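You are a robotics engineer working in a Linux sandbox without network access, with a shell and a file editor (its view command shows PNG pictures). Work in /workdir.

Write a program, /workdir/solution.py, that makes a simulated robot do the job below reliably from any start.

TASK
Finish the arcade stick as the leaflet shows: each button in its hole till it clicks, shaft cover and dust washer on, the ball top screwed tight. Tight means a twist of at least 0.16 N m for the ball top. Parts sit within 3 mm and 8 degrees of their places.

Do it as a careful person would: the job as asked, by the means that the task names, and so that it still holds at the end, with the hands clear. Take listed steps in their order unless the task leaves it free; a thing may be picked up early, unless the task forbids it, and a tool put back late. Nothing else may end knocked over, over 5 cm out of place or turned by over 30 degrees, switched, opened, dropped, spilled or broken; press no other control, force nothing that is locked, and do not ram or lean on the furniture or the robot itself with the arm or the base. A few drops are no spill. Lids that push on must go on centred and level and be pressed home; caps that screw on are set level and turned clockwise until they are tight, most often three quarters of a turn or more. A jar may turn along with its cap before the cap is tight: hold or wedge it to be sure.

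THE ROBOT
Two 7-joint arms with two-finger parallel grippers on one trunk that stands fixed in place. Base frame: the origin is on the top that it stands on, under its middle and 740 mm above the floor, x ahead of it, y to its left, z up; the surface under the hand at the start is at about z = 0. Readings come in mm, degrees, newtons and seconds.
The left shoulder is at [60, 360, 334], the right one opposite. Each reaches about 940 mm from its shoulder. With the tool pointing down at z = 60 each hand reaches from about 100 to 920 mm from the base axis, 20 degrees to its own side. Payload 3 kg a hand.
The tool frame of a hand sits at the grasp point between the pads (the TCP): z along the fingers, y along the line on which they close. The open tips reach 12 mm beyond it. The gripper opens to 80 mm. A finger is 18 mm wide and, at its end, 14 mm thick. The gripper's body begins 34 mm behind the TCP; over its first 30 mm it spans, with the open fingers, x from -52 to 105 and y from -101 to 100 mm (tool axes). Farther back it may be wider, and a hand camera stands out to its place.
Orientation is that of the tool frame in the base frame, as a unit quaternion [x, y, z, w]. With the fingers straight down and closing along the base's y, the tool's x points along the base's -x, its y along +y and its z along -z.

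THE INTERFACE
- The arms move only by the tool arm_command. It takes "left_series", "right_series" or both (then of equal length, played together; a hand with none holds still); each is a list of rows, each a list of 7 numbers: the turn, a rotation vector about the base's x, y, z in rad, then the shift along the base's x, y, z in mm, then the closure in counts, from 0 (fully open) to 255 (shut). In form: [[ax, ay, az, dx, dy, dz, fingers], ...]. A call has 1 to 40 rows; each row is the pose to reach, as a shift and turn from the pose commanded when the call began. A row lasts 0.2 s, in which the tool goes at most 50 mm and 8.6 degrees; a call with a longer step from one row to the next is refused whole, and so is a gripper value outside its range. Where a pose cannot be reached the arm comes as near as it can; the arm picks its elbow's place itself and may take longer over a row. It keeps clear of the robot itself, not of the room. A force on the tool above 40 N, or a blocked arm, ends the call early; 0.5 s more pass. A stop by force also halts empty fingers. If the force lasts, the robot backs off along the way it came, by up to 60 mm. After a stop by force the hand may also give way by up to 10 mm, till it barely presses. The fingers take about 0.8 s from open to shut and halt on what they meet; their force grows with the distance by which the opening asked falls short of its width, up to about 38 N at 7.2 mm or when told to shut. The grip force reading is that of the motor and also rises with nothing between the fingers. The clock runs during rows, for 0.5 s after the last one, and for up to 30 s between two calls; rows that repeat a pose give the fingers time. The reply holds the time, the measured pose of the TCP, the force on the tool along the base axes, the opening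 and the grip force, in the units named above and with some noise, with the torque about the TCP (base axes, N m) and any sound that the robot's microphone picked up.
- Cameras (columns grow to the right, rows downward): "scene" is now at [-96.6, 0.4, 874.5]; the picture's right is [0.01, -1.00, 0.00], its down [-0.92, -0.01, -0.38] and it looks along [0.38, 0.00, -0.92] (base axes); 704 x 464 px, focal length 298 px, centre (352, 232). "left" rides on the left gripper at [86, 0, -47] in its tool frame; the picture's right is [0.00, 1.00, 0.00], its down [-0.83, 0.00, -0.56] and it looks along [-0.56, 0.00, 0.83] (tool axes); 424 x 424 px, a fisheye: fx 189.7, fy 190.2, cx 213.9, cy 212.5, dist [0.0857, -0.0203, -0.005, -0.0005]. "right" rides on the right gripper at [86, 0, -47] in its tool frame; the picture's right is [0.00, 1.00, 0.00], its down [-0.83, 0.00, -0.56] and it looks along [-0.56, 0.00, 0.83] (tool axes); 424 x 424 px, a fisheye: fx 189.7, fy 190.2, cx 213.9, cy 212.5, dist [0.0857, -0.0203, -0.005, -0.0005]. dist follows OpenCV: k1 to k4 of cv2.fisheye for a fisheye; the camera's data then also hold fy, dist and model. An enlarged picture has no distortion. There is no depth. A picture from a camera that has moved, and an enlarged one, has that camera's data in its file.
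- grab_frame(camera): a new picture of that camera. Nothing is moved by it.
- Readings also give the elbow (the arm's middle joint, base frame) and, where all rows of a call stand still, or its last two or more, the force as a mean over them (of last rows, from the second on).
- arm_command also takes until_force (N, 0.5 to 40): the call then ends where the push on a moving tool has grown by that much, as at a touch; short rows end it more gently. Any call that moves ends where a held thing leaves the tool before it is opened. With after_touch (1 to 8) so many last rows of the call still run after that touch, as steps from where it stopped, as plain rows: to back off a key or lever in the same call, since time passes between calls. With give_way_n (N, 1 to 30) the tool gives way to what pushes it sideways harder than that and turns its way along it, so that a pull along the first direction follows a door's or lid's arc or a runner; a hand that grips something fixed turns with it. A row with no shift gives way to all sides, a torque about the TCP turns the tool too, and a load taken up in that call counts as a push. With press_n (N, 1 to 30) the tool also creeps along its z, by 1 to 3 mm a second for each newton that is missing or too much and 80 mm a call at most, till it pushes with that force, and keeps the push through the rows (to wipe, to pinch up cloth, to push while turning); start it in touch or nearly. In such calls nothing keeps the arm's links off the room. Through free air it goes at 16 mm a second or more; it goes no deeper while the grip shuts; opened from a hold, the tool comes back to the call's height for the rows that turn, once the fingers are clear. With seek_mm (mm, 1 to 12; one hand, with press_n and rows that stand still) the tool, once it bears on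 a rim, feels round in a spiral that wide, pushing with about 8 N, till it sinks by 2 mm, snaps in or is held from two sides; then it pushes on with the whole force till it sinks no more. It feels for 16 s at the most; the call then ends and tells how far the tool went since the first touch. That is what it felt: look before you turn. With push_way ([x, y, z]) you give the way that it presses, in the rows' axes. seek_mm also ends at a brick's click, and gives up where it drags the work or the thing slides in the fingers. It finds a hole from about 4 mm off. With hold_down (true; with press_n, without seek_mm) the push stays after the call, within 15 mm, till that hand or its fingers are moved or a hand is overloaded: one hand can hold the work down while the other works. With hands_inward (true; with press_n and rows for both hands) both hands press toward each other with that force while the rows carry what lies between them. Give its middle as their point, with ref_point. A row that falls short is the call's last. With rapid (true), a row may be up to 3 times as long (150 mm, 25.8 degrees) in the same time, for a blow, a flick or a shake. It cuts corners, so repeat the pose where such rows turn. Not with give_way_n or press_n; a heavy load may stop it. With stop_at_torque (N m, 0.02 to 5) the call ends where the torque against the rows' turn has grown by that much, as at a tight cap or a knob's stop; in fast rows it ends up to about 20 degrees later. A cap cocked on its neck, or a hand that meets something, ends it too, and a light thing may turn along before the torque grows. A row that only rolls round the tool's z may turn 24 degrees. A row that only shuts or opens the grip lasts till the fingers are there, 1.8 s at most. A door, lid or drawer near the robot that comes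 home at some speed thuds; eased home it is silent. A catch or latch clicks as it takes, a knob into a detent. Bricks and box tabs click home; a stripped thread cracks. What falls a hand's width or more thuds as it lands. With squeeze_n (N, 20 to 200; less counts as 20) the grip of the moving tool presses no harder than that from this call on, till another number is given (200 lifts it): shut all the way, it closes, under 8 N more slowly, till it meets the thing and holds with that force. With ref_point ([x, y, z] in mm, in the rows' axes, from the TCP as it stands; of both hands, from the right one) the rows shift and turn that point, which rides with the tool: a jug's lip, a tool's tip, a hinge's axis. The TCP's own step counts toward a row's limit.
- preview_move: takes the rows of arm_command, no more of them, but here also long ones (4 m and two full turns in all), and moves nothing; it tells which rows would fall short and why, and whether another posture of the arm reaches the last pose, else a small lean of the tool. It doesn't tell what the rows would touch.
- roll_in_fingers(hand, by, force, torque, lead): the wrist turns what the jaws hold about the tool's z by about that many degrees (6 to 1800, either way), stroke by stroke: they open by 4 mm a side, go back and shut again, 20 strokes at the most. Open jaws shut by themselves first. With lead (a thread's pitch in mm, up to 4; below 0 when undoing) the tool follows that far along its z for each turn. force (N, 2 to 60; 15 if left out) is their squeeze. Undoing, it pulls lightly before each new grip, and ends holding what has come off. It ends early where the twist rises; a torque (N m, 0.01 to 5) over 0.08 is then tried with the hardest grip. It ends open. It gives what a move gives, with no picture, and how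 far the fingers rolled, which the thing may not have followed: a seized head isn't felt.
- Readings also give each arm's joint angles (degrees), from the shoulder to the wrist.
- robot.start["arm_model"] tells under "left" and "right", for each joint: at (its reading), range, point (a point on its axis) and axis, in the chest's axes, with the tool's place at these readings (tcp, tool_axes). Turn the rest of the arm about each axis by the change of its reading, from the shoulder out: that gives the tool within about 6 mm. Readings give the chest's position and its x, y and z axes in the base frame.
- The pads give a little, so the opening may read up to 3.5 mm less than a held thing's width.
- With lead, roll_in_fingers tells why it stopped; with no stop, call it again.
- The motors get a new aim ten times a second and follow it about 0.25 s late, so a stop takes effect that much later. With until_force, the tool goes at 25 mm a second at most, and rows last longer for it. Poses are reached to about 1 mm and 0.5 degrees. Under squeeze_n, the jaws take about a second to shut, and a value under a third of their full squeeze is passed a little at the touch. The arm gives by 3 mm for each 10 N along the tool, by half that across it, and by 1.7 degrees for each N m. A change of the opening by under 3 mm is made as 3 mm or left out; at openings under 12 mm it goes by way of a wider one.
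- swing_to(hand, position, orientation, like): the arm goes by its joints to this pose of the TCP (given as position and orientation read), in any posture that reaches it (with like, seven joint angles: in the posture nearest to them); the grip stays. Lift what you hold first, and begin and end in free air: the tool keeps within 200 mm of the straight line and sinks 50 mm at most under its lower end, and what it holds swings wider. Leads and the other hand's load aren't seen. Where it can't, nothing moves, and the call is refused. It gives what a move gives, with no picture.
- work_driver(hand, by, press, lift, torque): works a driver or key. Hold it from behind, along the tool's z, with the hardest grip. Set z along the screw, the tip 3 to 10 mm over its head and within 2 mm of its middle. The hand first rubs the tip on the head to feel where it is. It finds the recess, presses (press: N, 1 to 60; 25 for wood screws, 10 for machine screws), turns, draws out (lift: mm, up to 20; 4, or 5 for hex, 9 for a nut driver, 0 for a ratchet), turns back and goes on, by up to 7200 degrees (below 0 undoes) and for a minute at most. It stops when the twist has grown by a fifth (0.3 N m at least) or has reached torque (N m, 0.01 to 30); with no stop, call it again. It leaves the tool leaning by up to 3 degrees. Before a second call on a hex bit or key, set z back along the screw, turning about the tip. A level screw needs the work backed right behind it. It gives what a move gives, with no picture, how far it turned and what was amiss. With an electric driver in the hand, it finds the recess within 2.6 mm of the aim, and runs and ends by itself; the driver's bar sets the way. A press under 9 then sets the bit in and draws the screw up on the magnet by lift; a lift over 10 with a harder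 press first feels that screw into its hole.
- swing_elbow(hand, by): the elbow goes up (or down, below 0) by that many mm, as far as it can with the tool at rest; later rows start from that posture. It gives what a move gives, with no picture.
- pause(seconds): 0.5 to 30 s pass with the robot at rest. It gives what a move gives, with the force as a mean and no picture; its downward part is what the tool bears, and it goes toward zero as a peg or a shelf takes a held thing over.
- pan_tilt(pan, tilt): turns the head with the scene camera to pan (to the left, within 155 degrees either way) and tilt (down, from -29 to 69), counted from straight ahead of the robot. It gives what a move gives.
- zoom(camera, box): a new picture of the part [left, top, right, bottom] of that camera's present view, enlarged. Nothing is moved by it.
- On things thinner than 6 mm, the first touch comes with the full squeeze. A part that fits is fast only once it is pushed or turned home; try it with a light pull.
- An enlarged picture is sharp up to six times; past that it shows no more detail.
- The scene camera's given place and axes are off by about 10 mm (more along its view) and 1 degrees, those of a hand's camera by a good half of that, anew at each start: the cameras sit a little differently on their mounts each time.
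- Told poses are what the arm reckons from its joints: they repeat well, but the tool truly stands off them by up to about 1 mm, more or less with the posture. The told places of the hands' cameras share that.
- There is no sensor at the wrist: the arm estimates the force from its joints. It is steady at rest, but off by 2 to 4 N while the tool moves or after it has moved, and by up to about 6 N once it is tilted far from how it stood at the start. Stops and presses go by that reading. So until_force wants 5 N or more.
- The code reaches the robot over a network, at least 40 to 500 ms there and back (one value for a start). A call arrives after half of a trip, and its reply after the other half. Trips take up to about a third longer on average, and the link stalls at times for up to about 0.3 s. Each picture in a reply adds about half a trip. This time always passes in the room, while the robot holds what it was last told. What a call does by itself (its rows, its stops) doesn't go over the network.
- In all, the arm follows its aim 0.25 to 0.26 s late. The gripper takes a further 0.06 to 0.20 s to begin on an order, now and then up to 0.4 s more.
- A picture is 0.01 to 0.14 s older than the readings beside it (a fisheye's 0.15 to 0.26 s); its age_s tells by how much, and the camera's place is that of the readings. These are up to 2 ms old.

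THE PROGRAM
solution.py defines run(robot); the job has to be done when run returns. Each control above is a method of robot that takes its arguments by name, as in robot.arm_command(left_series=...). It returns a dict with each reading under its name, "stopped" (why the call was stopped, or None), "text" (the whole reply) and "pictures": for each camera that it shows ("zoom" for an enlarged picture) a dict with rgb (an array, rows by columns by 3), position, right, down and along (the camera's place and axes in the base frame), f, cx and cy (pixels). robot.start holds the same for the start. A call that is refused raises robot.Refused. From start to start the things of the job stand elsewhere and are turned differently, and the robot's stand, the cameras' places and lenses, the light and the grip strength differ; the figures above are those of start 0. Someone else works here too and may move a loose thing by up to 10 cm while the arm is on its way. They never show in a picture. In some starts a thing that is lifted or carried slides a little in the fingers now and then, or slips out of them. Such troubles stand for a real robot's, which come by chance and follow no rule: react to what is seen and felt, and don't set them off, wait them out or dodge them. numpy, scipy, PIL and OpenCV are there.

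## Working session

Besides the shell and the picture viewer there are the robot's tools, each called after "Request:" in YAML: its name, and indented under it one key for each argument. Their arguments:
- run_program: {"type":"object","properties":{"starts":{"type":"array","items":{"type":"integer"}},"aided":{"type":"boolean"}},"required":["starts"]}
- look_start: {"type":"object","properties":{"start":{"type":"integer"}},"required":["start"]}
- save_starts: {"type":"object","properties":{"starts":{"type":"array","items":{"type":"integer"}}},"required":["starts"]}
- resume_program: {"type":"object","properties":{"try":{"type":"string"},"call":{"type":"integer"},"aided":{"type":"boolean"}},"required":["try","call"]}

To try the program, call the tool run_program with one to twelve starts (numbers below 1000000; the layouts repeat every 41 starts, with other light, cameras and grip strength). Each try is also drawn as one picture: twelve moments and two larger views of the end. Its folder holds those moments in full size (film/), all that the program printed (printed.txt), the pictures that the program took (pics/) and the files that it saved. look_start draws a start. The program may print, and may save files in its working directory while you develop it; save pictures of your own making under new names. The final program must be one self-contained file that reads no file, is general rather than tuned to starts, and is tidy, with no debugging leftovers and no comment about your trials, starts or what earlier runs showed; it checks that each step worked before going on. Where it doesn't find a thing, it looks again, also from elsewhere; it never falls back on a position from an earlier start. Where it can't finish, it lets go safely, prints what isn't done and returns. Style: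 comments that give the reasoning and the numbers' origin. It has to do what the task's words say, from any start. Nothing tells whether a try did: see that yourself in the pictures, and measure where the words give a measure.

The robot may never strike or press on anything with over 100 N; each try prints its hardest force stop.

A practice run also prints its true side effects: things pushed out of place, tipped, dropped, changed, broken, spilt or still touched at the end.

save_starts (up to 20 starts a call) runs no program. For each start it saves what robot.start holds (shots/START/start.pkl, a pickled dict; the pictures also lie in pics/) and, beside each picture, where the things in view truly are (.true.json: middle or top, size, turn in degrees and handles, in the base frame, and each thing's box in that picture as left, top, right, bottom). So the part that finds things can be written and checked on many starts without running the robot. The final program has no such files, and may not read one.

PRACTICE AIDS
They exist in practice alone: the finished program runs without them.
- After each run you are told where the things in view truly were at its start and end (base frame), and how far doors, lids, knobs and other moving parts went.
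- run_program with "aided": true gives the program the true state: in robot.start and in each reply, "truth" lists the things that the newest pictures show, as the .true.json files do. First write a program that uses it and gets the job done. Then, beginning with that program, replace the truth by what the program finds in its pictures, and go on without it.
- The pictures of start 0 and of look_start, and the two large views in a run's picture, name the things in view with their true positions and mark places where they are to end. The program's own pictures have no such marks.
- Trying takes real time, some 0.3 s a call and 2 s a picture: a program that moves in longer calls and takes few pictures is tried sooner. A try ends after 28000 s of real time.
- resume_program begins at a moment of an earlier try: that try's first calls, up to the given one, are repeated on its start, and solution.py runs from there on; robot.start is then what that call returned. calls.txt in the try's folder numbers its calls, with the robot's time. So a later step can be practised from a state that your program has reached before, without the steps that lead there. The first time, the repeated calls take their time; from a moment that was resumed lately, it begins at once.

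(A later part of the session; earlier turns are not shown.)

```bash
cd /workdir; sed -n 1000,1420p solution.py
```

```text
        wood = seen & (name_colours(rgb) == "table")
        names = name_colours(rgb, np.median(chroma(rgb[wood]), 0) - COLOUR_VALUES[0]
                             if wood.any() else 0.)
        wood, grey = seen & (names == "table"), rgb.mean(-1)
        self.panel = seen & self.shadow(case.world(grid(*np.outer(Case.HALF - 4, [-1, 1]), [0.])))
        fitted = np.any([self.shadow(part.skin()) for part in case.fittings()], 0)
        mast = np.vstack([MAST[1].skin(300), grid([-100., 55.], [-55., 55.], [0., 120.])])
        explained = grown(self.shadow(case.block().skin(300)) | self.shadow(mast), 5)
        free, light = seen & ~grown(fitted, 4), np.median(grey[seen & (wood | explained)])
        ground = wood | explained | grown(opened(seen & (grey < 0.5 * light), 100), 6)  # or a mat

        # Glare bleaches much of a glossy cap, so the colours vote over a few mm round each cell.
        # It also blurs the line between red and orange; the shapes tell those apart later.
        families = ((RED, BALL, ORANGE), (YELLOW,), (GREEN,), (BLUE,))
        masks = [free & np.isin(names, [kind.colour for kind in kinds]) for kinds in families]
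        votes = np.array([cv2.GaussianBlur(mask.astype(np.float32), (0, 0), 5 / CELL)
                          for mask in masks])
        vivid, winner = votes.sum(0) > 0.3, votes.argmax(0)
        for k, kinds in enumerate(families):
            for patch in patches(opened(vivid & (winner == k), 14), 250, 6000):
                # Buttons printed on the leaflet have no ground round them.
                if ground[grown(patch, 12) & ~grown(patch, 4)].mean() > 0.3:
                    explained |= grown(patch, 6)
                    for piece in self.split(patch):  # one at the picture's edge may be longer
                        self.add(kinds, piece, seen[grown(piece, 12)].mean())

        # White parts are grey patches too small to be furniture, or bright ones on the panel.
        other = seen & ~wood & ~explained
        pale = (other & ~grown(opened(other, 50), 2) & (from_arm_feet() > ARM_FOOT_RADIUS + 25)
                & (grey > 0.4 * light))
        if self.panel.any():
            bright = self.panel & (names == "white") & (grey > 1.35 * np.median(grey[self.panel]))
            pale |= opened(binary_fill_holes(bright), 10)  # the lettering is narrower
        for patch in patches(opened(grown(pale, 2), 10), 150, 2200):
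            alone = (wood | explained)[grown(patch, 12) & ~grown(patch, 3)].mean()
            if alone > 0.5:  # a washer that leans looks as small as the cover
                small = patch.sum() * CELL ** 2 < 950 and COVER in self.loose
                self.add((COVER if small else WASHER,), patch, alone)
            if alone > 0.9:
                other &= ~grown(patch, 4)
        # Small wood-coloured patches are mostly print, or the table's light on something white.
        bare = np.any([np.zeros_like(wood), *patches(opened(wood, 16), 8000, np.inf)], 0)
        self.other, self.bare = opened(other, 8) | ~seen, ~grown(~bare, 4)

    def shadow(self, points):
        """The cells of the map that these points hide from the camera."""
        eye = self.view.at
        return footprint(eye + (points - eye) * eye[2] / np.maximum(eye[2] - points[:, 2:], 1))

    def add(self, kinds, patch, alone):
        kinds = [kind for kind in kinds if kind in self.loose]
        if kinds:
            spot = Spot(kinds, patch, self.view, [0], [], alone)
            if self.panel[patch].mean() > 0.6:
                holes = [hole for hole in self.holes if distance(hole, spot.place(PANEL)) < 32]
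                spot = spot._replace(levels=[PANEL], holes=holes)
            elif WASHER in kinds:
                spot = spot._replace(levels=[Board.SEAT, Board.HEIGHT, 0])
            elif self.board and self.board.covers(spot.place(Board.HEIGHT)):
                spot = spot._replace(levels=[0, Board.HEIGHT])
            self.spots.append(spot)

    def split(self, patch):
        """Parts of one colour may touch: a patch much larger than one button is cut across."""
        middle = MAP[patch].mean(0)
        count = int(patch.sum() / self.shadow(Part(RED, middle).resting(0).skin()).sum() + 0.62)
        along = (MAP - middle) @ np.linalg.svd(MAP[patch] - middle, full_matrices=False)[2][0]
        cuts = np.quantile(along[patch], np.linspace(0, 1, max(count, 1) + 1))
        return [patch & (along >= low) & (along <= high) for low, high in zip(cuts, cuts[1:])]

    def guess_heights(self):
        """One picture gives no heights, so these err on the high side: the things on the rack
        stand a little in from its edge and are 105 mm high at most, and the leaflets at the back
        rise by 1.65 mm for each mm from their feet, to 265 mm."""
        other = ~opened(~self.other, 24)
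        inward = cv2.distanceTransform(other.astype(np.uint8), cv2.DIST_L2, 5) * CELL
        behind = np.zeros(other.shape, np.float32)
        for row in np.flatnonzero(MAP_X > 420):
            behind[row] = (behind[row - 1] + CELL) * other[row]
        heights = np.maximum(np.minimum(5 * inward, 108), np.minimum(2 * behind, 270))
        # Nothing can reach up into a line of sight that ends on the bare table.
        eye = self.view.at
        for z in range(10, 270, 10):
            beyond = cells(eye + (MAP + z * UP - eye) * eye[2] / (eye[2] - z)).astype(np.float32)
            clear = cv2.remap(self.bare.astype(np.uint8), beyond, None, cv2.INTER_NEAREST) > 0
            heights[clear] = np.minimum(heights[clear], z)
        return heights


# ------------------------------------------------------------------------------------ planning

# From so far over a grasp and back along the tool the camera sees the part well past the fingers.
HOVER = (25., 35.)
BARRED = 1e5  # the price of a pose at which the hand would hit something
LANE_X = 420.  # along this line both arms reach everywhere, clear of their own columns
PITCHES = (-36, 60)  # beyond these the hand touches the table with a part standing on it
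STRAIGHT = 13.  # with more pitch than this the finger tips come too low over the other buttons

# How a part goes on: where its foot meets the case (over the panel), how far it is lowered from
# there, how far it must have gone to be surely in its hole or over the shaft, the hardest push for
# that, the pitches that the hand may have, and the price of setting it down to take it anew.
# A button's chamfers alone let it sink by 3.5 mm, and past 8 mm the fingers would meet its
# neighbours. The washer is hard to get off the bare table. The ball turns about the tool's axis.
Entry = namedtuple("Entry", "height depth least push pitches regrasp")
ENTRIES = {**{step.kind: Entry(0, 8, 6, 18, (-STRAIGHT, STRAIGHT), 30) for step in BUTTON_STEPS},
           COVER: Entry(37, 37, 22, 12, (-STRAIGHT, STRAIGHT), 30),
           WASHER: Entry(37, 28, 22, 8, (-STRAIGHT, 45), 300),
           BALL: Entry(37, 9, 2, 8, (0, 0), 30)}


class Option(namedtuple("Option", "cost arm pose opening")):
    """A way to hold a part or to put it somewhere; the least costly one in reach is taken."""

    def is_like(self, other):
        return self.arm is other.arm and self.pose.steps_to(other.pose, 30, 20) < 1

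    def regret(self, bad):
        """What it costs more once another has ended in a setback: a little for the same arm, more
        for a like pose, and most for putting the fingers of either arm in the very same place."""
        same = (distance(self.pose.at, bad.pose.at) < 2
                and abs(self.pose.axes[:, 1] @ bad.pose.axes[:, 1]) > 0.99)
        return 5 * (self.arm is bad.arm) + 15 * self.is_like(bad) + 40 * same


class Room:
    """How high things stand over each cell of the map, as layers with a price for entering."""
    # The price of each mm that fingers or hand dip into a layer, and how many mm count: for what is
    # known, with three margins, and for what is guessed, without a margin and with one.
    PRICES = ((1e6, 10), (2, 10), (0.7, 10), (4, 60), (0.3, 60))

    def __init__(self, case, board, spots, guess):
        known = np.where((from_arm_feet() < ARM_FOOT_RADIUS) | (MAP[..., 0] > WALL_X), 900., 0.)
        lumps = [case.block().skin(300) + 1.5 * UP, *(box.skin(1000) for box in MAST),
                 *(part.skin() for part in case.fittings()),
                 *(Part(spot.kinds[0], spot.at).skin() for spot in spots)]
        if board:
            lumps += [board.corners() + Board.HEIGHT * UP,
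                      *(board.world(peg + 5 * circle(8) + Board.PEG_HEIGHT * UP)
                        for peg in Board.PEGS)]
        for points in lumps:
            known = np.maximum(known, footprint(points) * points[:, 2].max())
        self.taken = np.maximum(known, guess) > 0

        def widened(heights, by):
            return cv2.dilate(heights.astype(np.float32), disc(by / CELL))

        self.layers = np.dstack([*(widened(known, by) for by in (2, 6, 12)),
                                 guess, widened(guess, 16)])

    def dips(self, points):
        column, row = np.clip(np.round(cells(points)).astype(int), 0,
                              np.array(MAP.shape[1::-1]) - 1).T
        return np.maximum(0., (self.layers[row, column] - points[:, 2:]).max(0))

    def risk(self, arm, pose, hand):
        """The price of standing at this pose; hand is what outline() gives."""
        fingers, body = (pose.world(points) for points in hand)
        groups = [fingers - UP, np.vstack([body - 3 * UP, around(arm.wrist(pose), 75)])]
        return sum(price * min(dip, most) for points in groups
                   for dip, (price, most) in zip(self.dips(points), self.PRICES))

    def sees(self, eye, target):
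        return self.dips(np.linspace(target, eye, 40)[2:])[[0, 3]].max() == 0

    def way_out(self, part):
        """The shift that takes the part farthest from what stands round it."""
        base = part.at - (part.depth - 2) * UP + part.shape.radius * circle(8)
        return min(35 * circle(16), key=lambda way: sum(
            self.dips(base + share * way).sum() for share in (0.3, 0.6, 1, 1.4)))

    def clearings(self, near):
        """Places on the bare table with much room round them and in easy reach, best first."""
        room = cv2.distanceTransform((~self.taken).astype(np.uint8), cv2.DIST_L2, 5) * CELL
        handy = (np.abs(MAP - [335, 0, 0]) < [185, 400, 1]).all(-1) & (from_arm_feet() > 260)
        worth = handy * (np.minimum(room, 90) + 0.1 * np.minimum(from_arm_feet(), 380)
                         - 0.03 * np.linalg.norm(MAP - near, axis=-1))
        for _ in range(7):
            place = MAP[np.unravel_index(worth.argmax(), worth.shape)]
            worth = worth * (np.linalg.norm(MAP - place, axis=-1) > 70)
            yield place


# The last link of the arm is a drum round the tool's axis behind the hand.
HAND_BODY = np.vstack([*(box.skin(9) for box in HAND_BOXES),
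                       *(50 * circle(24) - back * UP for back in range(110, 291, 30))])


@lru_cache(None)
def outline(opening):
    return np.vstack([box.skin(4) for box in finger_boxes(opening)]), HAND_BODY


def laden_outline(arm):
    fingers, body = outline(round(arm.opening))
    return np.vstack([fingers, arm.held.skin()]) if arm.held else fingers, body


def climbs(pose, height):
    """Ways from the pose up to that height: straight up and, from a leaning pose, back along the
    tool, which keeps the wrist away from an overhanging shoulder."""
    rise = max(0., height - pose.at[2])
    slanted = [pose.raised(0, rise / -pose.axes[2, 2])] if abs(pose.pitch) > STRAIGHT else []
    return slanted + [pose.raised(rise)]


def route(room, arm, goal, *onward):
    """Poses that lead up, across and down to the goal, such that the onward ones are in reach
    too. A low way is preferred: what slips from the fingers then has not far to fall."""
    if arm.is_aloft:
        arm.face(goal)
    hand = laden_outline(arm)

    def price(path):
        # Straight up from where the hand stands is always free.
        legs = path if distance(path[0].at[:2], arm.pose.at[:2]) < 1 else [arm.pose, *path]
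        legs = [a.way_to(b, 20, 10) for a, b in zip(legs, legs[1:])]
        risk = sum(max(room.risk(arm, pose.raised(-10), hand) for pose in leg) for leg in legs)
        strain = np.mean(np.sort([arm.strain(pose) for leg in legs for pose in leg])[-5:])
        return risk + strain + path[-2].at[2] / 20 + 2 * len(path)

    direct = [[start, end, goal] for height in (108, 135, 200, 300)[arm.held is None:]
              for start, end in product(climbs(arm.pose, height), climbs(goal, height))]
    by_lane = [[start, *(Pose([LANE_X, *p.at[1:]], p.yaw) for p in (start, end)), end, goal]
               for start, end, _ in direct]
    ways = [way for paths in (direct, by_lane)
            for way in sorted(zip(map(price, paths), paths), key=lambda way: way[0])[:3]]
    for cost, path in sorted(ways, key=lambda way: way[0]):
        if cost < BARRED and arm.reaches(*path, *onward):
            return path
    arm.cramped = True
    return None


def loosen(room, arm):
    """Short steps take a cramped arm to where it moves more freely, and a swing unwinds it."""
    def price(pose):
        return (arm.strain(pose) + room.risk(arm, pose, laden_outline(arm))
                + (abs(pose.at[0] - LANE_X) - pose.at[2]) / 20)

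    for _ in range(3):
        steps = 30 * unit(grid((-1, 0, 1), (-1, 0, 1), (0, 1)))
        for pose in sorted((arm.pose.placed(arm.pose.at + step) for step in steps), key=price):
            if price(pose) < BARRED and arm.reaches(pose) and arm.go(pose, 10, until_force=8):
                break
    # A swing may sink by 50 mm; from this height it still passes over the case and the rack.
    if arm.pose.at[2] > 250 and arm.held is None:
        arm.face(Pose(arm.pose.at, arm.easy_yaw(arm.pose.at)))


def by_cost(room, options):
    """The options from the least costly on. The room's price is slow to reckon, so it is added
    only to those that come up."""
    queue = sorted((option.cost, k, False) for k, option in enumerate(options))
    while queue:
        cost, k, priced = heapq.heappop(queue)
        _, arm, pose, opening = options[k]
        if priced:
            yield options[k]._replace(cost=cost)
        else:
            cost += room.risk(arm, pose, outline(round(opening)))
            if cost < BARRED:
                heapq.heappush(queue, (cost, k, True))


def righting_pitch(held):
    """The tool's pitch at which the held part stands most nearly upright."""
    return float(np.degrees(np.arctan2(held.axis[0], -held.axis[2])))


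def held_tilt(held, pitch):
    return angle(Pose(np.zeros(3), 0, pitch).axes @ held.axis, UP)


def least_tilt(held):
    """How nearly upright the hand can stand the part on the table, with 3 degrees to spare."""
    return held_tilt(held, np.clip(righting_pitch(held), PITCHES[0] + 3, PITCHES[1] - 3))


def goes_on(held, leeway=0.):
    """Whether the part can go on as it is held."""
    if held.kind is BALL:
        return held_tilt(held, 0) < 1 + leeway
    pitch, (least, most) = righting_pitch(held), ENTRIES[held.kind].pitches
    return least - leeway < pitch < most + leeway and held_tilt(held, pitch) < 5


def under_floor(pose, floor):
    """How much higher the pose must be for its finger tips to clear the floor."""
    return max(0., floor + 1.5 - pose.world([(-9, 0, TIPS), (9, 0, TIPS)])[:, 2].min())


def grasp_pose(part, yaw, pitch, aside=0.):
    """The part's grip lies 4 mm short of the finger tips, toward their lower corner; a ball taken
    straight lies in the middle of the pads. aside shifts the grasp along the tool's x.
    Also tells by how much the floor keeps the tips from getting that far down."""
    pose, bottom = Pose(np.zeros(3), yaw, pitch), part.at[2] - part.depth
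    floor = PANEL if bottom > Board.PEG_HEIGHT else min(bottom, Board.HEIGHT)
    if part.at[2] - floor < 3:  # of so flat a part nothing but that corner gets a hold
        aside = -pitch
    bite = np.array([np.clip(aside - 6 * np.sin(np.radians(pitch)), -7, 7), 0,
                     3 if part.kind is BALL and abs(pitch) < STRAIGHT else 8])
    along = abs(part.axis @ pose.axes[:, 1]) > 0.7  # taken end to end
    pose = pose.placed(part.at + (0 if along else part.shape.grip) * part.axis - pose.axes @ bite)
    short = under_floor(pose, floor)
    return pose.raised(short), short


def grasps(room, arms, part, onward, inertia):
    """Every way to take the part, priced by how well it can then be stood upright and brought to
    its seat; inertia weighs the way there."""
    options, skin, ends = [], part.skin() - part.at, part.ends()
    for part in ends if part.tilt > 45 else [max(ends, key=lambda end: end.axis[2])]:
        yaws = heading(part.axis) * (15 < part.tilt < 165) + np.arange(0, 360, 15)
        for yaw, pitch, aside in grid(yaws, np.arange(PITCHES[0], PITCHES[1] + 1, 3), (0, -5, 5)):
            pose, short = grasp_pose(part, yaw, pitch, aside)
            held, opening = part.seen_from(pose), np.ptp(skin @ pose.axes[:, 1]) + 10
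            needed = righting_pitch(held)
            left = least_tilt(held)
            cost = (0.4 * abs(needed) + 3 * abs(aside) + 10 * short
                    + 2 * max(0., left - part.shape.topple / 2) + 80 * (left > part.shape.topple)
                    + 25 * (not room.sees(arms[0].eye(pose.raised(*HOVER)).at, part.at)))
            for arm in arms:
                pose = Pose(pose.at, arm.unwound(pose.at, yaw), pitch)
                own = arm.strain(pose) + inertia * arm.effort(pose)
                own += onward(arm, needed) if goes_on(held) else ENTRIES[part.kind].regrasp
                options.append(Option(cost + own, arm, pose, opening))
    # The last resort, dearer than any grasp with room for the fingers: shut tips on top of it.
    over = at_height(part.at, part.skin()[:, 2].max() + TIPS + 12)
    for arm, yaw, aside in product(arms, yaws, (0, 7)):
        pose = Pose(over + aside * turn(UP, yaw) @ EX, arm.unwound(over, yaw))
        cost = 600 + 3 * aside + arm.strain(pose) + inertia * arm.effort(pose)
        options.append(Option(cost, arm, pose, 0))
    return options


def next_grasp(room, arms, part, onward):
    """The price of taking up a part that is set down so; one that leans needs a steep pitch."""
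    if part.tilt < part.shape.topple:
        return min(arm.strain(Pose(part.at, arm.easy_yaw(part.at))) + onward(arm, 0)
                   for arm in arms)
    poses = [(arm, grasp_pose(part, arm.unwound(part.at, heading(part.axis) + side), pitch)[0])
             for arm in arms for side, pitch in ((0, PITCHES[1] - 3), (180, PITCHES[0] + 6))]
    return min(100., *(arm.strain(pose) + room.risk(arm, pose, outline(46)) for arm, pose in poses))


def holding(held, foot, yaw, pitch):
    """The pose of the tool that puts the held part's foot at this point."""
    pose = Pose(np.zeros(3), yaw, pitch)
    return pose.placed(foot - pose.axes @ held.foot)


def placings(arm, held, foot, pitches):
    """Every way to bring the held part's foot to this point and let go there."""
    options, opening = [], np.ptp(held.skin()[:, 1]) + 9
    for yaw, pitch in grid(np.arange(0, 360, 15), pitches):
        pose = holding(held, foot, arm.unwound(foot, yaw), pitch)
        low = held.carried_by(pose)
        pose = pose.raised(foot[2] + low.depth - low.at[2])
        pose = pose.raised(under_floor(pose, foot[2]))
        cost = 4 * held_tilt(held, pitch) + arm.strain(pose) + arm.effort(pose)
        options.append(Option(cost, arm, pose, opening))
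    return options


def prospects(room, arms, kind, foot):
    """Gives onward(arm, pitch): how much worse than the best it is for an arm that holds such a
    part at that pitch to bring its foot to this point. At worst it hands the part over."""
    part, entry = Part(kind, 200 * UP), ENTRIES[kind]
    pitches = [p for p in range(*PITCHES, 3) if entry.pitches[0] <= p <= entry.pitches[1]]

    def price(arm, pitch):
        options = placings(arm, part.seen_from(grasp_pose(part, 0, pitch)[0]), foot, [pitch])
        return next((option.cost for option in by_cost(room, options)), BARRED)

    prices = np.array([[price(arm, pitch) for pitch in pitches] for arm in arms])
    prices = np.minimum(prices - prices.min(), entry.regrasp)
    return lambda arm, pitch: np.interp(pitch, pitches, prices[arms.index(arm)])


# ------------------------------------------------------------------------------------- the job

TRUST = 0.45  # the least support of a fit that is acted on; a wrong one gets about 0.3
ATTEMPTS = 16  # for one step; each regrasp and each slip uses one up


class Job:
    def __init__(self, robot):
        self.robot, self.scene = robot, Camera(robot, "scene")
        self.arms = [Arm(robot, side) for side in ("left", "right")]
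        self.done, self.case, self.board, self.table = [], None, None, None
        self.spots = []
        self.tried = []  # places at which the present step's part was looked for in vain
        self.choice, self.regrets = [], []  # the last option taken, and those that ended badly
        self.onward = None  # the prospects of that part at its seat
        self.at_seat = False  # whether that part has been let go at its seat
        self.ball_axis = UP  # as the ball was last set down

    # Moving about

    def room(self):
        spots = [spot for spot in self.spots if spot.alone > 0.6]
        return Room(self.case, self.board, spots, self.table.guess_heights())

    def other(self, arm):
        return self.arms[arm is self.arms[0]]

    def choose(self, room, options, *over):
        """The least costly option that an arm can reach, and the way to a pose so far over it."""
        failed = []
        options = [o._replace(cost=o.cost + sum(map(o.regret, self.regrets))) for o in options]
        for option in by_cost(room, options):
            _, arm, pose, _ = option
            if not any(option.is_like(f) and crowding(f.pose) < crowding(pose) + 1 for f in failed):
                self.park([self.other(arm)])  # only one arm is over the table at a time
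                path = route(room, arm, pose.raised(*over), pose.raised(over[0]), pose)
                if path:
                    self.choice = [option]
                    return option, path
                failed.append(option)
            if len(failed) > 40:
                break
```

```bash
cd /workdir; sed -n 1420,1825p solution.py
```

```text
                break
        raise Setback("no free way is in reach")

    def park(self, arms):
        for arm in arms:
            if not arm.is_aloft or self.table is None:
                high = at_height(arm.pose.at, arm.home.at[2])
                path = (route(self.room(), arm, arm.home) if self.table else
                        [arm.pose.placed(high), arm.pose.placed([LANE_X, *high[1:]]), arm.home])
                expect(path, f"the {arm.side} arm has no free way back")
                arm.travel(*path)
            arm.swing(arm.home)
            if arm.pose.steps_to(arm.home, 10, 5) > 1:
                arm.travel(arm.home)

    # Looking

    def survey(self):
        self.park(self.arms)
        view = self.scene.zoom(FIELD)
        if self.case is None or support([view], self.case) < 0.6:
            case = find_case(view, self.done)
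            expect(case, "the case is not to be seen")
            self.case = case
        self.table = Survey(view, self.case, self.board)
        self.spots = self.table.spots
        for spot in self.spots:
            if WASHER in spot.kinds and spot.alone > 0.8 and spot.levels[0] == Board.SEAT:
                self.board = find_board(view, spot.at) or self.board

    def calibrate_hand(self, arm):
        """Views of the case from all round, near and far, tell how the camera sits on the hand."""
        self.survey()
        room, views, sides = self.room(), [], []
        arm.camera.error = np.zeros(6)
        for side, height in ((-25, 250), (-90, 150), (25, 135), (90, 190), (-55, 190), (55, 150)):
            pose = Pose(at_height(self.case.at, height), arm.easy_yaw(self.case.at) + side)
            # So far back the camera faces the middle of the panel.
            pose = pose.placed(pose.world([0.67 * (height + 47 - PANEL) - 86, 0, 0]))
            path = route(room, arm, pose) or route(room, arm, pose.placed([330, 0, height]))
            if path:
                arm.travel(*path)
                views.append(arm.look(self.case.world(grid((-105, 115), (-80, 80), [0.]))))
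                sides.append(side)
                if len(views) > 3 and np.ptp(sides) > 140:
                    break
        error, case = calibrate(views, *rough_calibration(views, self.case), (8, 1), 10)
        expect(all(support([corrected(view, error)], case) > 0.6 for view in views),
               "the views of the case disagree")
        arm.camera.error, self.case = error, case

    def calibrate_scene(self):
        """The case, as the hands measured it, tells how the scene camera stands."""
        self.park(self.arms)
        self.scene.error = np.zeros(6)
        view = self.scene.zoom(FIELD)
        seen = find_case(view, self.done)
        expect(seen and distance(seen.at, self.case.at) < 60, "the case was moved")
        error = np.r_[(self.case.at - seen.at) @ view.axes, 0, 0, 0]
        self.scene.error, _ = calibrate([view], self.case, error, (12, 1.2), 0.01)

    def outlooks(self):
        """The spots that the scene camera shows, near and far; then those that the hand cameras
        show, stretch by stretch, looking back at what the scene camera cannot see."""
        yield self.spots
        for field in OUTFIELDS:
            table = Survey(self.scene.zoom(field), self.case, self.board)
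            self.table.other &= table.other
            yield table.spots
        room = self.room()
        for y, x in product((0, 280, -280, -560, 560), (490, 330)):
            at = np.array([x, y, 300.])
            options = [Option(0.1 * abs(yaw - 180) + arm.strain(pose), arm, pose, 80)
                       for arm, yaw in product(self.arms, range(90, 271, 45))
                       for pose in [Pose(at, arm.unwound(at, yaw))]]
            with suppress(Setback):
                (_, arm, _, _), path = self.choose(room, options, 0)
                arm.closure = 0
                arm.travel(*path)
                view = arm.look(at_height(arm.pose.world([-110, 0, 0]), 0) + 210 * circle(8))
                yield Survey(view, self.case, self.board).spots

    def locate(self, kind):
        """The spot that looks most like this kind. One on the panel is in the way and so goes
        first; each try at a spot in vain cuts its worth."""
        found = []
        for spots in self.outlooks():
            for spot in [spot for spot in spots if kind in spot.kinds]:
                misses = sum(distance(spot.at, place) < 15 for place in self.tried)
                urgency = 5 if PANEL in spot.levels else 1
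                found.append((spot.likeness(kind) * urgency * 0.35 ** misses, spot))
            if any(worth > 0.3 for worth, _ in found):
                break
        self.park(self.arms)  # a search leaves them in postures that reach less
        expect(any(worth > 0.01 for worth, _ in found), f"no {kind.name} is to be seen")
        return max(found, key=lambda pair: pair[0])[1]

    def examine(self, arm, spot, guess):
        """The part at this spot, as the hand camera sees it from over the grasp."""
        view = arm.look(around(guess.at, 42))
        view.screens += [self.case, self.board] if self.board else [self.case]
        fits = [recognise(view, spot.guesses(kind), reach)
                for kind, reach in product(spot.kinds, (7, 16))]
        if guess.kind is WASHER:
            fits.append(spot.leaning(view, 12))
        # From straight above, ball and red button look alike; then the scene camera's word holds.
        part, trust = max(fits, key=lambda fit: fit[1] + 0.1 * (fit[0].kind is guess.kind))
        # Bits of the furniture pass for white parts more easily than for coloured ones.
        if trust < TRUST + 0.1 * (part.colour == "white") or part.kind is not guess.kind:
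            self.tried.append(spot.at)
            raise Setback(f"no {guess.kind.name} is at {spot.at[:2].round()}")
        if part.kind is BALL:
            return find_socket(view, part) or guess.placed(part.at)
        return part

    def inspect_ball(self, arm):
        """A ball may lie on any side, so the other hand looks where its hole is."""
        looker, room = self.other(arm), self.room()
        # The hands face each other over the middle of the table, clear of all that stands on it.
        for hand in (arm, looker):
            pose = Pose([360, 90 * hand.sign, 220], -90 * hand.sign)
            path = route(room, hand, pose)
            expect(path, "the ball cannot be shown to the other hand")
            hand.travel(*path)
            hand.raise_elbow()  # a low elbow would leave the wrist no room to bend
            hand.travel(Pose(pose.at, pose.yaw, -60))
        for eye, pitch in ((looker, -60), (arm, -60), (looker, -5)):
            arm.travel(Pose(arm.pose.at, arm.pose.yaw, pitch))
            held = arm.held.carried_by(arm.tool)
            view = eye.look(around(held.at, 26))
            view.screens += arm.screens()
            ball = fit([view], Part(BALL, held.at, view.at - held.at), 3, 0.01, (6, 4, 2, 1, 1))
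            ball = find_socket(view, ball)
            if ball:
                arm.held = Part(BALL, arm.held.at, ball.axis @ arm.tool.axes)
                return
        arm.held = Part(BALL, arm.held.at, (0, 1, -0.5))  # only a pad can hide it from all three

    def measure_held(self, arm):
        """The jaws centre the part, but along their pads it may have slid and turned."""
        view, frame = arm.look(around(arm.tool.world(arm.held.at), 36)), arm.tool.axes
        guess = arm.held.carried_by(arm.tool)
        if guess.colour == "white":
            guess.colour = "any"  # what lies behind it may now be lighter as well as darker
        turning = 0.01 if guess.kind is BALL else (1.5, 6, 1.5)
        fits = [fit([view], guess.placed(guess.at, turn(frame[:, 1], swivel) @ guess.axes),
                    (5, 1, 5), turning, (6, 4, 2.5, 1.5, 1, 1), frame=frame)
                for swivel in ((0,) if guess.kind is BALL else (0, -18, 18, -36, 36))]
        part = max(fits, key=lambda part: support([view], part) + 0.1 * (part is fits[0]))
        expect(support([view], part) > 0.3, "the part is not seen in the fingers")
        arm.held = part.seen_from(arm.tool)
        return part

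    def measure_case(self, arm, step, screens):
        """The step's seat alone shows too few edges, so some button holes are in view too."""
        view = arm.look(np.vstack([around(self.case.mouth(step), 45),
                                   self.case.world((10, -7, 0) + 35 * circle(8))]))
        case = fit([view], self.case, (3, 3, 0.01), (0.01, 0.01, 0.5), (5, 3, 2, 1, 1), screens)
        expect(support([view], case, screens) > TRUST, "the case is not where it was")
        self.case = case

    def measure_seated(self, arm, step):
        """How far the step's part stands over its seat; infinite if it is not there."""
        seated = self.case.seated(step)
        self.measure_case(arm, step, [seated])
        seated, screens = self.case.seated(step), [self.case]
        view = arm.look(around(seated.at, 40))
        # The washer has play on the cover, and the ball stands far from the edges just measured.
        play = 1.2 if step.kind in (WASHER, BALL) else 0.4
        part = max((fit([view], seated, (play, play, 8), 1, reaches, screens)
                    for reaches in ((2, 1, 1), (6, 4, 2, 1, 1))),
                   key=lambda part: support([view], part, screens))
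        return part.at[2] - seated.at[2] if support([view], part, screens) > TRUST else np.inf

    # Handling

    def way_in(self, step):
        """Where the step's part has its foot when the hand has all but lowered it."""
        entry = ENTRIES[step.kind]
        return self.case.mouth(step) + (entry.height - entry.depth + 1.5) * UP

    def fetch(self, step):
        """Finds a part for this step, grips and lifts it; gives the arm that holds it, or None
        if the part first had to be drawn out to where it can be gripped."""
        kind, spot = step.kind, self.locate(step.kind)
        self.spots = [other for other in self.spots if distance(other.at, spot.at) > 12]
        self.table.other &= ~grown(spot.patch, 2)
        room, arm = self.room(), None
        self.onward = prospects(room, self.arms, kind, self.way_in(step))
        part = Part(kind, spot.at, self.ball_axis if kind is BALL else UP).resting(spot.levels[0])
        # Each look may call for another grasp, but the hand grows ever less willing to move on.
        for inertia in (1, 5, 25, 125, 625):
            option, path = self.choose(room, grasps(room, self.arms, part, self.onward, inertia),
                                       *HOVER)
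            option.arm.closure = closure_for(option.opening)
            if option.arm is arm and arm.pose.steps_to(path[-1], 15, 16) < 1:
                break
            arm = option.arm
            arm.follow(path)
            part = self.examine(arm, spot, part)
        else:
            raise Setback(f"the views of the {kind.name} disagree")
        arm.travel(path[-1], option.pose.raised(HOVER[0]), pace=15, until_force=12)
        arm.go(option.pose, pace=3, until_force=8)
        expect(distance(arm.pose.at, option.pose.at) < 2.5, "the fingers met something")
        if option.opening == 0:
            self.draw_out(arm, room.way_out(part))
            return None
        if grasp_pose(part, option.pose.yaw, option.pose.pitch)[1] > 2:
            arm.go(option.pose.raised(-4.5), pace=0.5, until_force=5)  # the tips feel for the floor
        # The thin cover and washer get the lightest grip there is.
        arm.set_jaws(0, squeeze_n=20 if kind.shape.bore else 200)
        expect(arm.opening > 5, f"the {kind.name} is not between the fingers")
        held = min(part.seen_from(arm.tool).ends(), key=least_tilt)
        arm.held = held.placed(held.at * [1, 0, 1])
        arm.travel(arm.pose.raised(HOVER[0]), arm.pose.raised(*HOVER), pace=20)
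        return arm

    def draw_out(self, arm, way):
        """The pads hold a part better than its ground does, so it slides along under them."""
        arm.go(arm.pose.raised(-20), pace=1.5, until_force=6)
        arm.go(arm.pose.placed(arm.pose.at + way), pace=1.5, press_n=6)
        arm.travel(arm.pose.raised(40), pace=10)

    def let_go(self, arm, rise):
        arm.held = None
        arm.set_jaws(arm.opening + 10)
        arm.travel(arm.pose.raised(rise), pace=15)

    def set_down(self, arm):
        """Stands the held part on a free spot, as upright as the hand can get it."""
        room = self.room()
        best = np.clip(righting_pitch(arm.held), *PITCHES)
        pitches = [*(best - np.sign(best) * np.arange(0, min(abs(best), 13), 3)), 0]
        options = [o._replace(cost=o.cost + next_grasp(room, self.arms, part, self.onward))
                   for place in room.clearings(arm.pose.at)
                   for o in placings(arm, arm.held, place, pitches)
                   for part in [arm.held.carried_by(o.pose)]]
        option, path = self.choose(room, options, 30)
        arm.follow(path)
        arm.go(option.pose.raised(8), pace=10, until_force=8)
        arm.go(option.pose.raised(-1), pace=1.5, until_force=6)
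        if arm.held.kind is BALL:
            ball = arm.held.carried_by(arm.tool)
            self.ball_axis = ball.axis if ball.tilt > SPHERE.topple else UP
        self.let_go(arm, 60)

    def put_on(self, arm, step):
        """Lowers the held part into its hole or over the shaft."""
        def pitch():
            most = {BALL: 0, WASHER: 8}.get(step.kind, 90)
            return np.clip(righting_pitch(arm.held), planned - most, planned + most)

        def entered():
            return rim.at[2] - arm.pose.at[2] > entry.least

        entry, planned = ENTRIES[step.kind], 0 if step.kind is BALL else righting_pitch(arm.held)
        options = placings(arm, arm.held, self.way_in(step), [planned])
        arm.follow(self.choose(self.room(), options, entry.depth + 20)[1])
        for _ in range(3):
            self.measure_case(arm, step, [self.measure_held(arm)])
            # A washer that has tipped between the pads is tipped back by the cover's rim.
            expect(goes_on(arm.held, leeway=8) or step.kind is WASHER,
                   "the part has turned in the fingers")
            foot = self.case.mouth(step) + entry.height * UP
            rim = holding(arm.held, foot, arm.pose.yaw, pitch())
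            arm.travel(rim.raised(4), pace=10)
            # It takes the harder push for a chamfer to draw part and hand to the middle.
            for force in (8, entry.push):
                if not entered():
                    arm.go(rim.raised(-entry.depth), pace=1.2, until_force=force)
            if not entered():
                arm.stay(3, press_n=8, seek_mm=3, push_way=[0, 0, -1])
                arm.go(arm.pose.raised(max(0., rim.at[2] - entry.depth - arm.pose.at[2])), pace=4)
            expect(arm.opening > 5, "the part slipped from the fingers")
            if entered():
                self.at_seat = True
                return
            arm.travel(rim.raised(22), pace=10)
        raise Setback(f"the {step.kind.name} does not go on")

    def press_home(self, arm, step):
        """Shut fingers press the button till it clicks; its tabs hold it only 1 mm too high, too
        little to see. They give at about 17 N, and the arm yields 3 mm for each 10 N."""
        def clicks(under):
            arm.go(home.raised(-under), pace=1., until_force=35)
            return "snap" in arm.text or "click" in arm.text

        def bears():
            """One that is home already does not click again, but takes more than its tabs do."""
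            return arm.push > 22 or "stopped in row" in arm.text

        # A leaning hand keeps its lean, and presses with the lower edge of its finger tips.
        home = Pose(np.zeros(3), arm.pose.yaw, arm.pose.pitch)
        home = home.placed(self.case.seated(step).at + step.kind.shape.top * UP
                           - home.axes @ [-np.clip(home.pitch, -8, 8), 0, TIPS])
        arm.set_jaws(0, squeeze_n=20)
        arm.go(home.raised(4), pace=3, until_force=8)
        straight = arm.pose.at[2] < home.at[2] + 7  # a cocked button is not to be forced
        fast = straight and (clicks(6) or clicks(10) or bears())
        arm.go(home.raised(8), pace=10)  # the force falling off may itself stop this move
        arm.travel(home.raised(32), pace=15)
        expect(fast, f"the {step.kind.name} does not click home")

    def screw_tight(self, arm, step):
        """The ball runs down about 6 turns. The hand creeps up its round top meanwhile, so it is
        set back to the ball's middle after every 4 strokes."""
        grip = self.case.seated(step).at + 6 * UP
        for _ in range(12):
            if arm.held is None:
                arm.closure = closure_for(46)
                arm.travel(Pose(grip, arm.pose.yaw), pace=8)
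            arm.held = None
            # Half as much again as the 0.16 N m asked for covers the error of the reading.
            arm.read(self.robot.roll_in_fingers(hand=arm.side, by=600, torque=0.24, lead=1))
            arm.closure = closure_for(arm.opening)
            tight = "rose to the torque" in arm.text
            if tight:
                break
        arm.travel(Pose(grip + 45 * UP, arm.pose.yaw), pace=15)
        expect(tight, "the ball top does not get tight")

    def return_to_seat(self, step):
        """Looks from several sides for a part that was let go at its seat. Gives the arm that
        then stands over it, or None if the part is gone."""
        over, room = self.case.seated(step).at + 60 * UP, self.room()
        for side in (0, -70, 70):
            options = [Option(abs(swerve) + arm.strain(pose) + arm.effort(pose), arm, pose, 50)
                       for arm, swerve in product(self.arms, (0, -30, 30))
                       for pose in [Pose(over, arm.easy_yaw(over) + side + swerve)]]
            (_, arm, _, _), path = self.choose(room, options, 0)
            arm.closure = closure_for(50)
            arm.follow(path)
            if self.measure_seated(arm, step) < np.inf:
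                return arm
        self.at_seat = False
        return None

    def attempt(self, step):
        """Tells whether the step is done; if not, its part was moved for a better grasp."""
        self.survey()
        arm = self.at_seat and self.return_to_seat(step)
        if not arm:
            arm = self.fetch(step)
            if not arm:
                return False
            if step.kind is BALL and goes_on(arm.held, leeway=8):
                self.inspect_ball(arm)
            if (not goes_on(arm.held, leeway=8)
                    or self.onward(arm, righting_pitch(arm.held)) >= ENTRIES[step.kind].regrasp):
                self.set_down(arm)
                return False
            self.put_on(arm, step)
            if step.kind is not BALL:
                self.let_go(arm, 25 if step in BUTTON_STEPS else 50)
        if step in BUTTON_STEPS:
            self.press_home(arm, step)
        elif step.kind is BALL:
            self.screw_tight(arm, step)
        # The camera tells heights to about 1 mm.
        expect(self.measure_seated(arm, step) < 2.5, f"the {step.kind.name} is not in its seat")
        return True

    def recover(self):
        """Puts down what is still held and lifts the hands clear."""
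        for arm in self.arms:
            if arm.cramped and self.table:
                loosen(self.room(), arm)
            arm.stay()
            if arm.held and arm.opening > 5:
                self.set_down(arm)
            elif arm.closure == 255 and arm.opening > 5:
                self.let_go(arm, 60)
            arm.held = None

    def persist(self, action, *arguments):
        """Tries an action until it works; False from it means that it is to be gone on with."""
        upset = False
        for _ in range(ATTEMPTS):
            try:
                if upset:
                    self.recover()
                upset = False
                if action(*arguments) is not False:
                    return True
            except (Setback, self.robot.Refused) as trouble:
                print(f"Setback: {trouble}")
                upset, self.regrets, self.choice = True, self.regrets + self.choice, []
        return False

    def run(self):
        if (all(self.persist(self.calibrate_hand, arm) for arm in self.arms)
                and self.persist(self.calibrate_scene)):
            for step in STEPS:
                self.at_seat, self.tried, self.regrets = False, [], []
                if not self.persist(self.attempt, step):
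                    self.persist(self.recover)
                    break
                self.done.append(step)
        self.persist(self.park, self.arms)
        missing = [step.kind.name for step in STEPS if step not in self.done]
        print("Not done: " + ", ".join(missing) if missing else "The arcade stick is finished.")


def run(robot):
    Job(robot).run()
```

Request:
run_program:
  starts: [147]
  aided: false

```text
start 147: the program ran to its end; ended at 1033 s after 469 calls; force stops 0; side effects: none; picture: runs/048_start147/film.png
truly, at the start (base frame, mm): arcade stick case middle [325.0, -13.0, 45.0], turned -1.0 degrees; shaft cover middle [486.0, 231.0, 6.0], turned 56.0 degrees; dust washer middle [385.0, 284.0, 23.0], turned -77.0 degrees; large blue button middle [441.0, -274.0, 14.0], turned -138.0 degrees; large yellow button middle [361.0, 156.0, 14.0], turned 86.0 degrees; large red button middle [348.0, -174.0, 14.0], turned -100.0 degrees; large green button middle [211.0, -229.0, 14.0], turned 166.0 degrees; large red button middle [208.0, 132.0, 14.0], turned -43.0 degrees; large blue button middle [183.0, -161.0, 14.0], turned 160.0 degrees; small orange button middle [263.0, 278.0, 14.0], turned -53.0 degrees; ball top middle [427.0, 131.0, 16.0], turned -54.0 degrees; arcade stick leaflet middle [609.0, 93.0, 133.0], turned -87.0 degrees; hard drive middle [408.0, 367.0, 54.0], turned -90.0 degrees; hard drive middle [408.0, 405.0, 54.0], turned -90.0 degrees; hard drive middle [408.0, 443.0, 54.0], turned -90.0 degrees; peg board middle [412.0, 267.0, 13.0], turned -77.0 degrees
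truly, at the end (base frame, mm): arcade stick case middle [324.0, -11.0, 45.0], turned -2.0 degrees; shaft cover middle [245.0, -17.0, 66.0], turned -54.0 degrees; dust washer middle [245.0, -17.0, 53.0], turned -76.0 degrees; large blue button middle [336.0, 0.0, 47.0], turned -121.0 degrees; large yellow button middle [374.0, 11.0, 47.0], turned 85.0 degrees; large red button middle [370.0, -28.0, 47.0], turned -101.0 degrees; large green button middle [331.0, -39.0, 47.0], turned 165.0 degrees; large red button middle [411.0, 8.0, 47.0], turned -34.0 degrees; large blue button middle [409.0, -31.0, 47.0], turned 160.0 degrees; small orange button middle [304.0, 47.0, 47.0], turned -56.0 degrees; ball top middle [246.0, -17.0, 97.0], turned -23.0 degrees; server frame middle [320.0, 685.0, 25.0], turned -90.0 degrees; hard drive middle [408.0, 481.0, 54.0], turned -90.0 degrees; thumb nut middle [334.0, 481.0, 26.0], turned -90.0 degrees; drive spacer middle [465.0, 685.0, 10.0], turned -90.0 degrees; hard drive middle [408.0, 443.0, 54.0], turned -90.0 degrees
Setback: the yellow button is not between the fingers
The arcade stick is finished.
```

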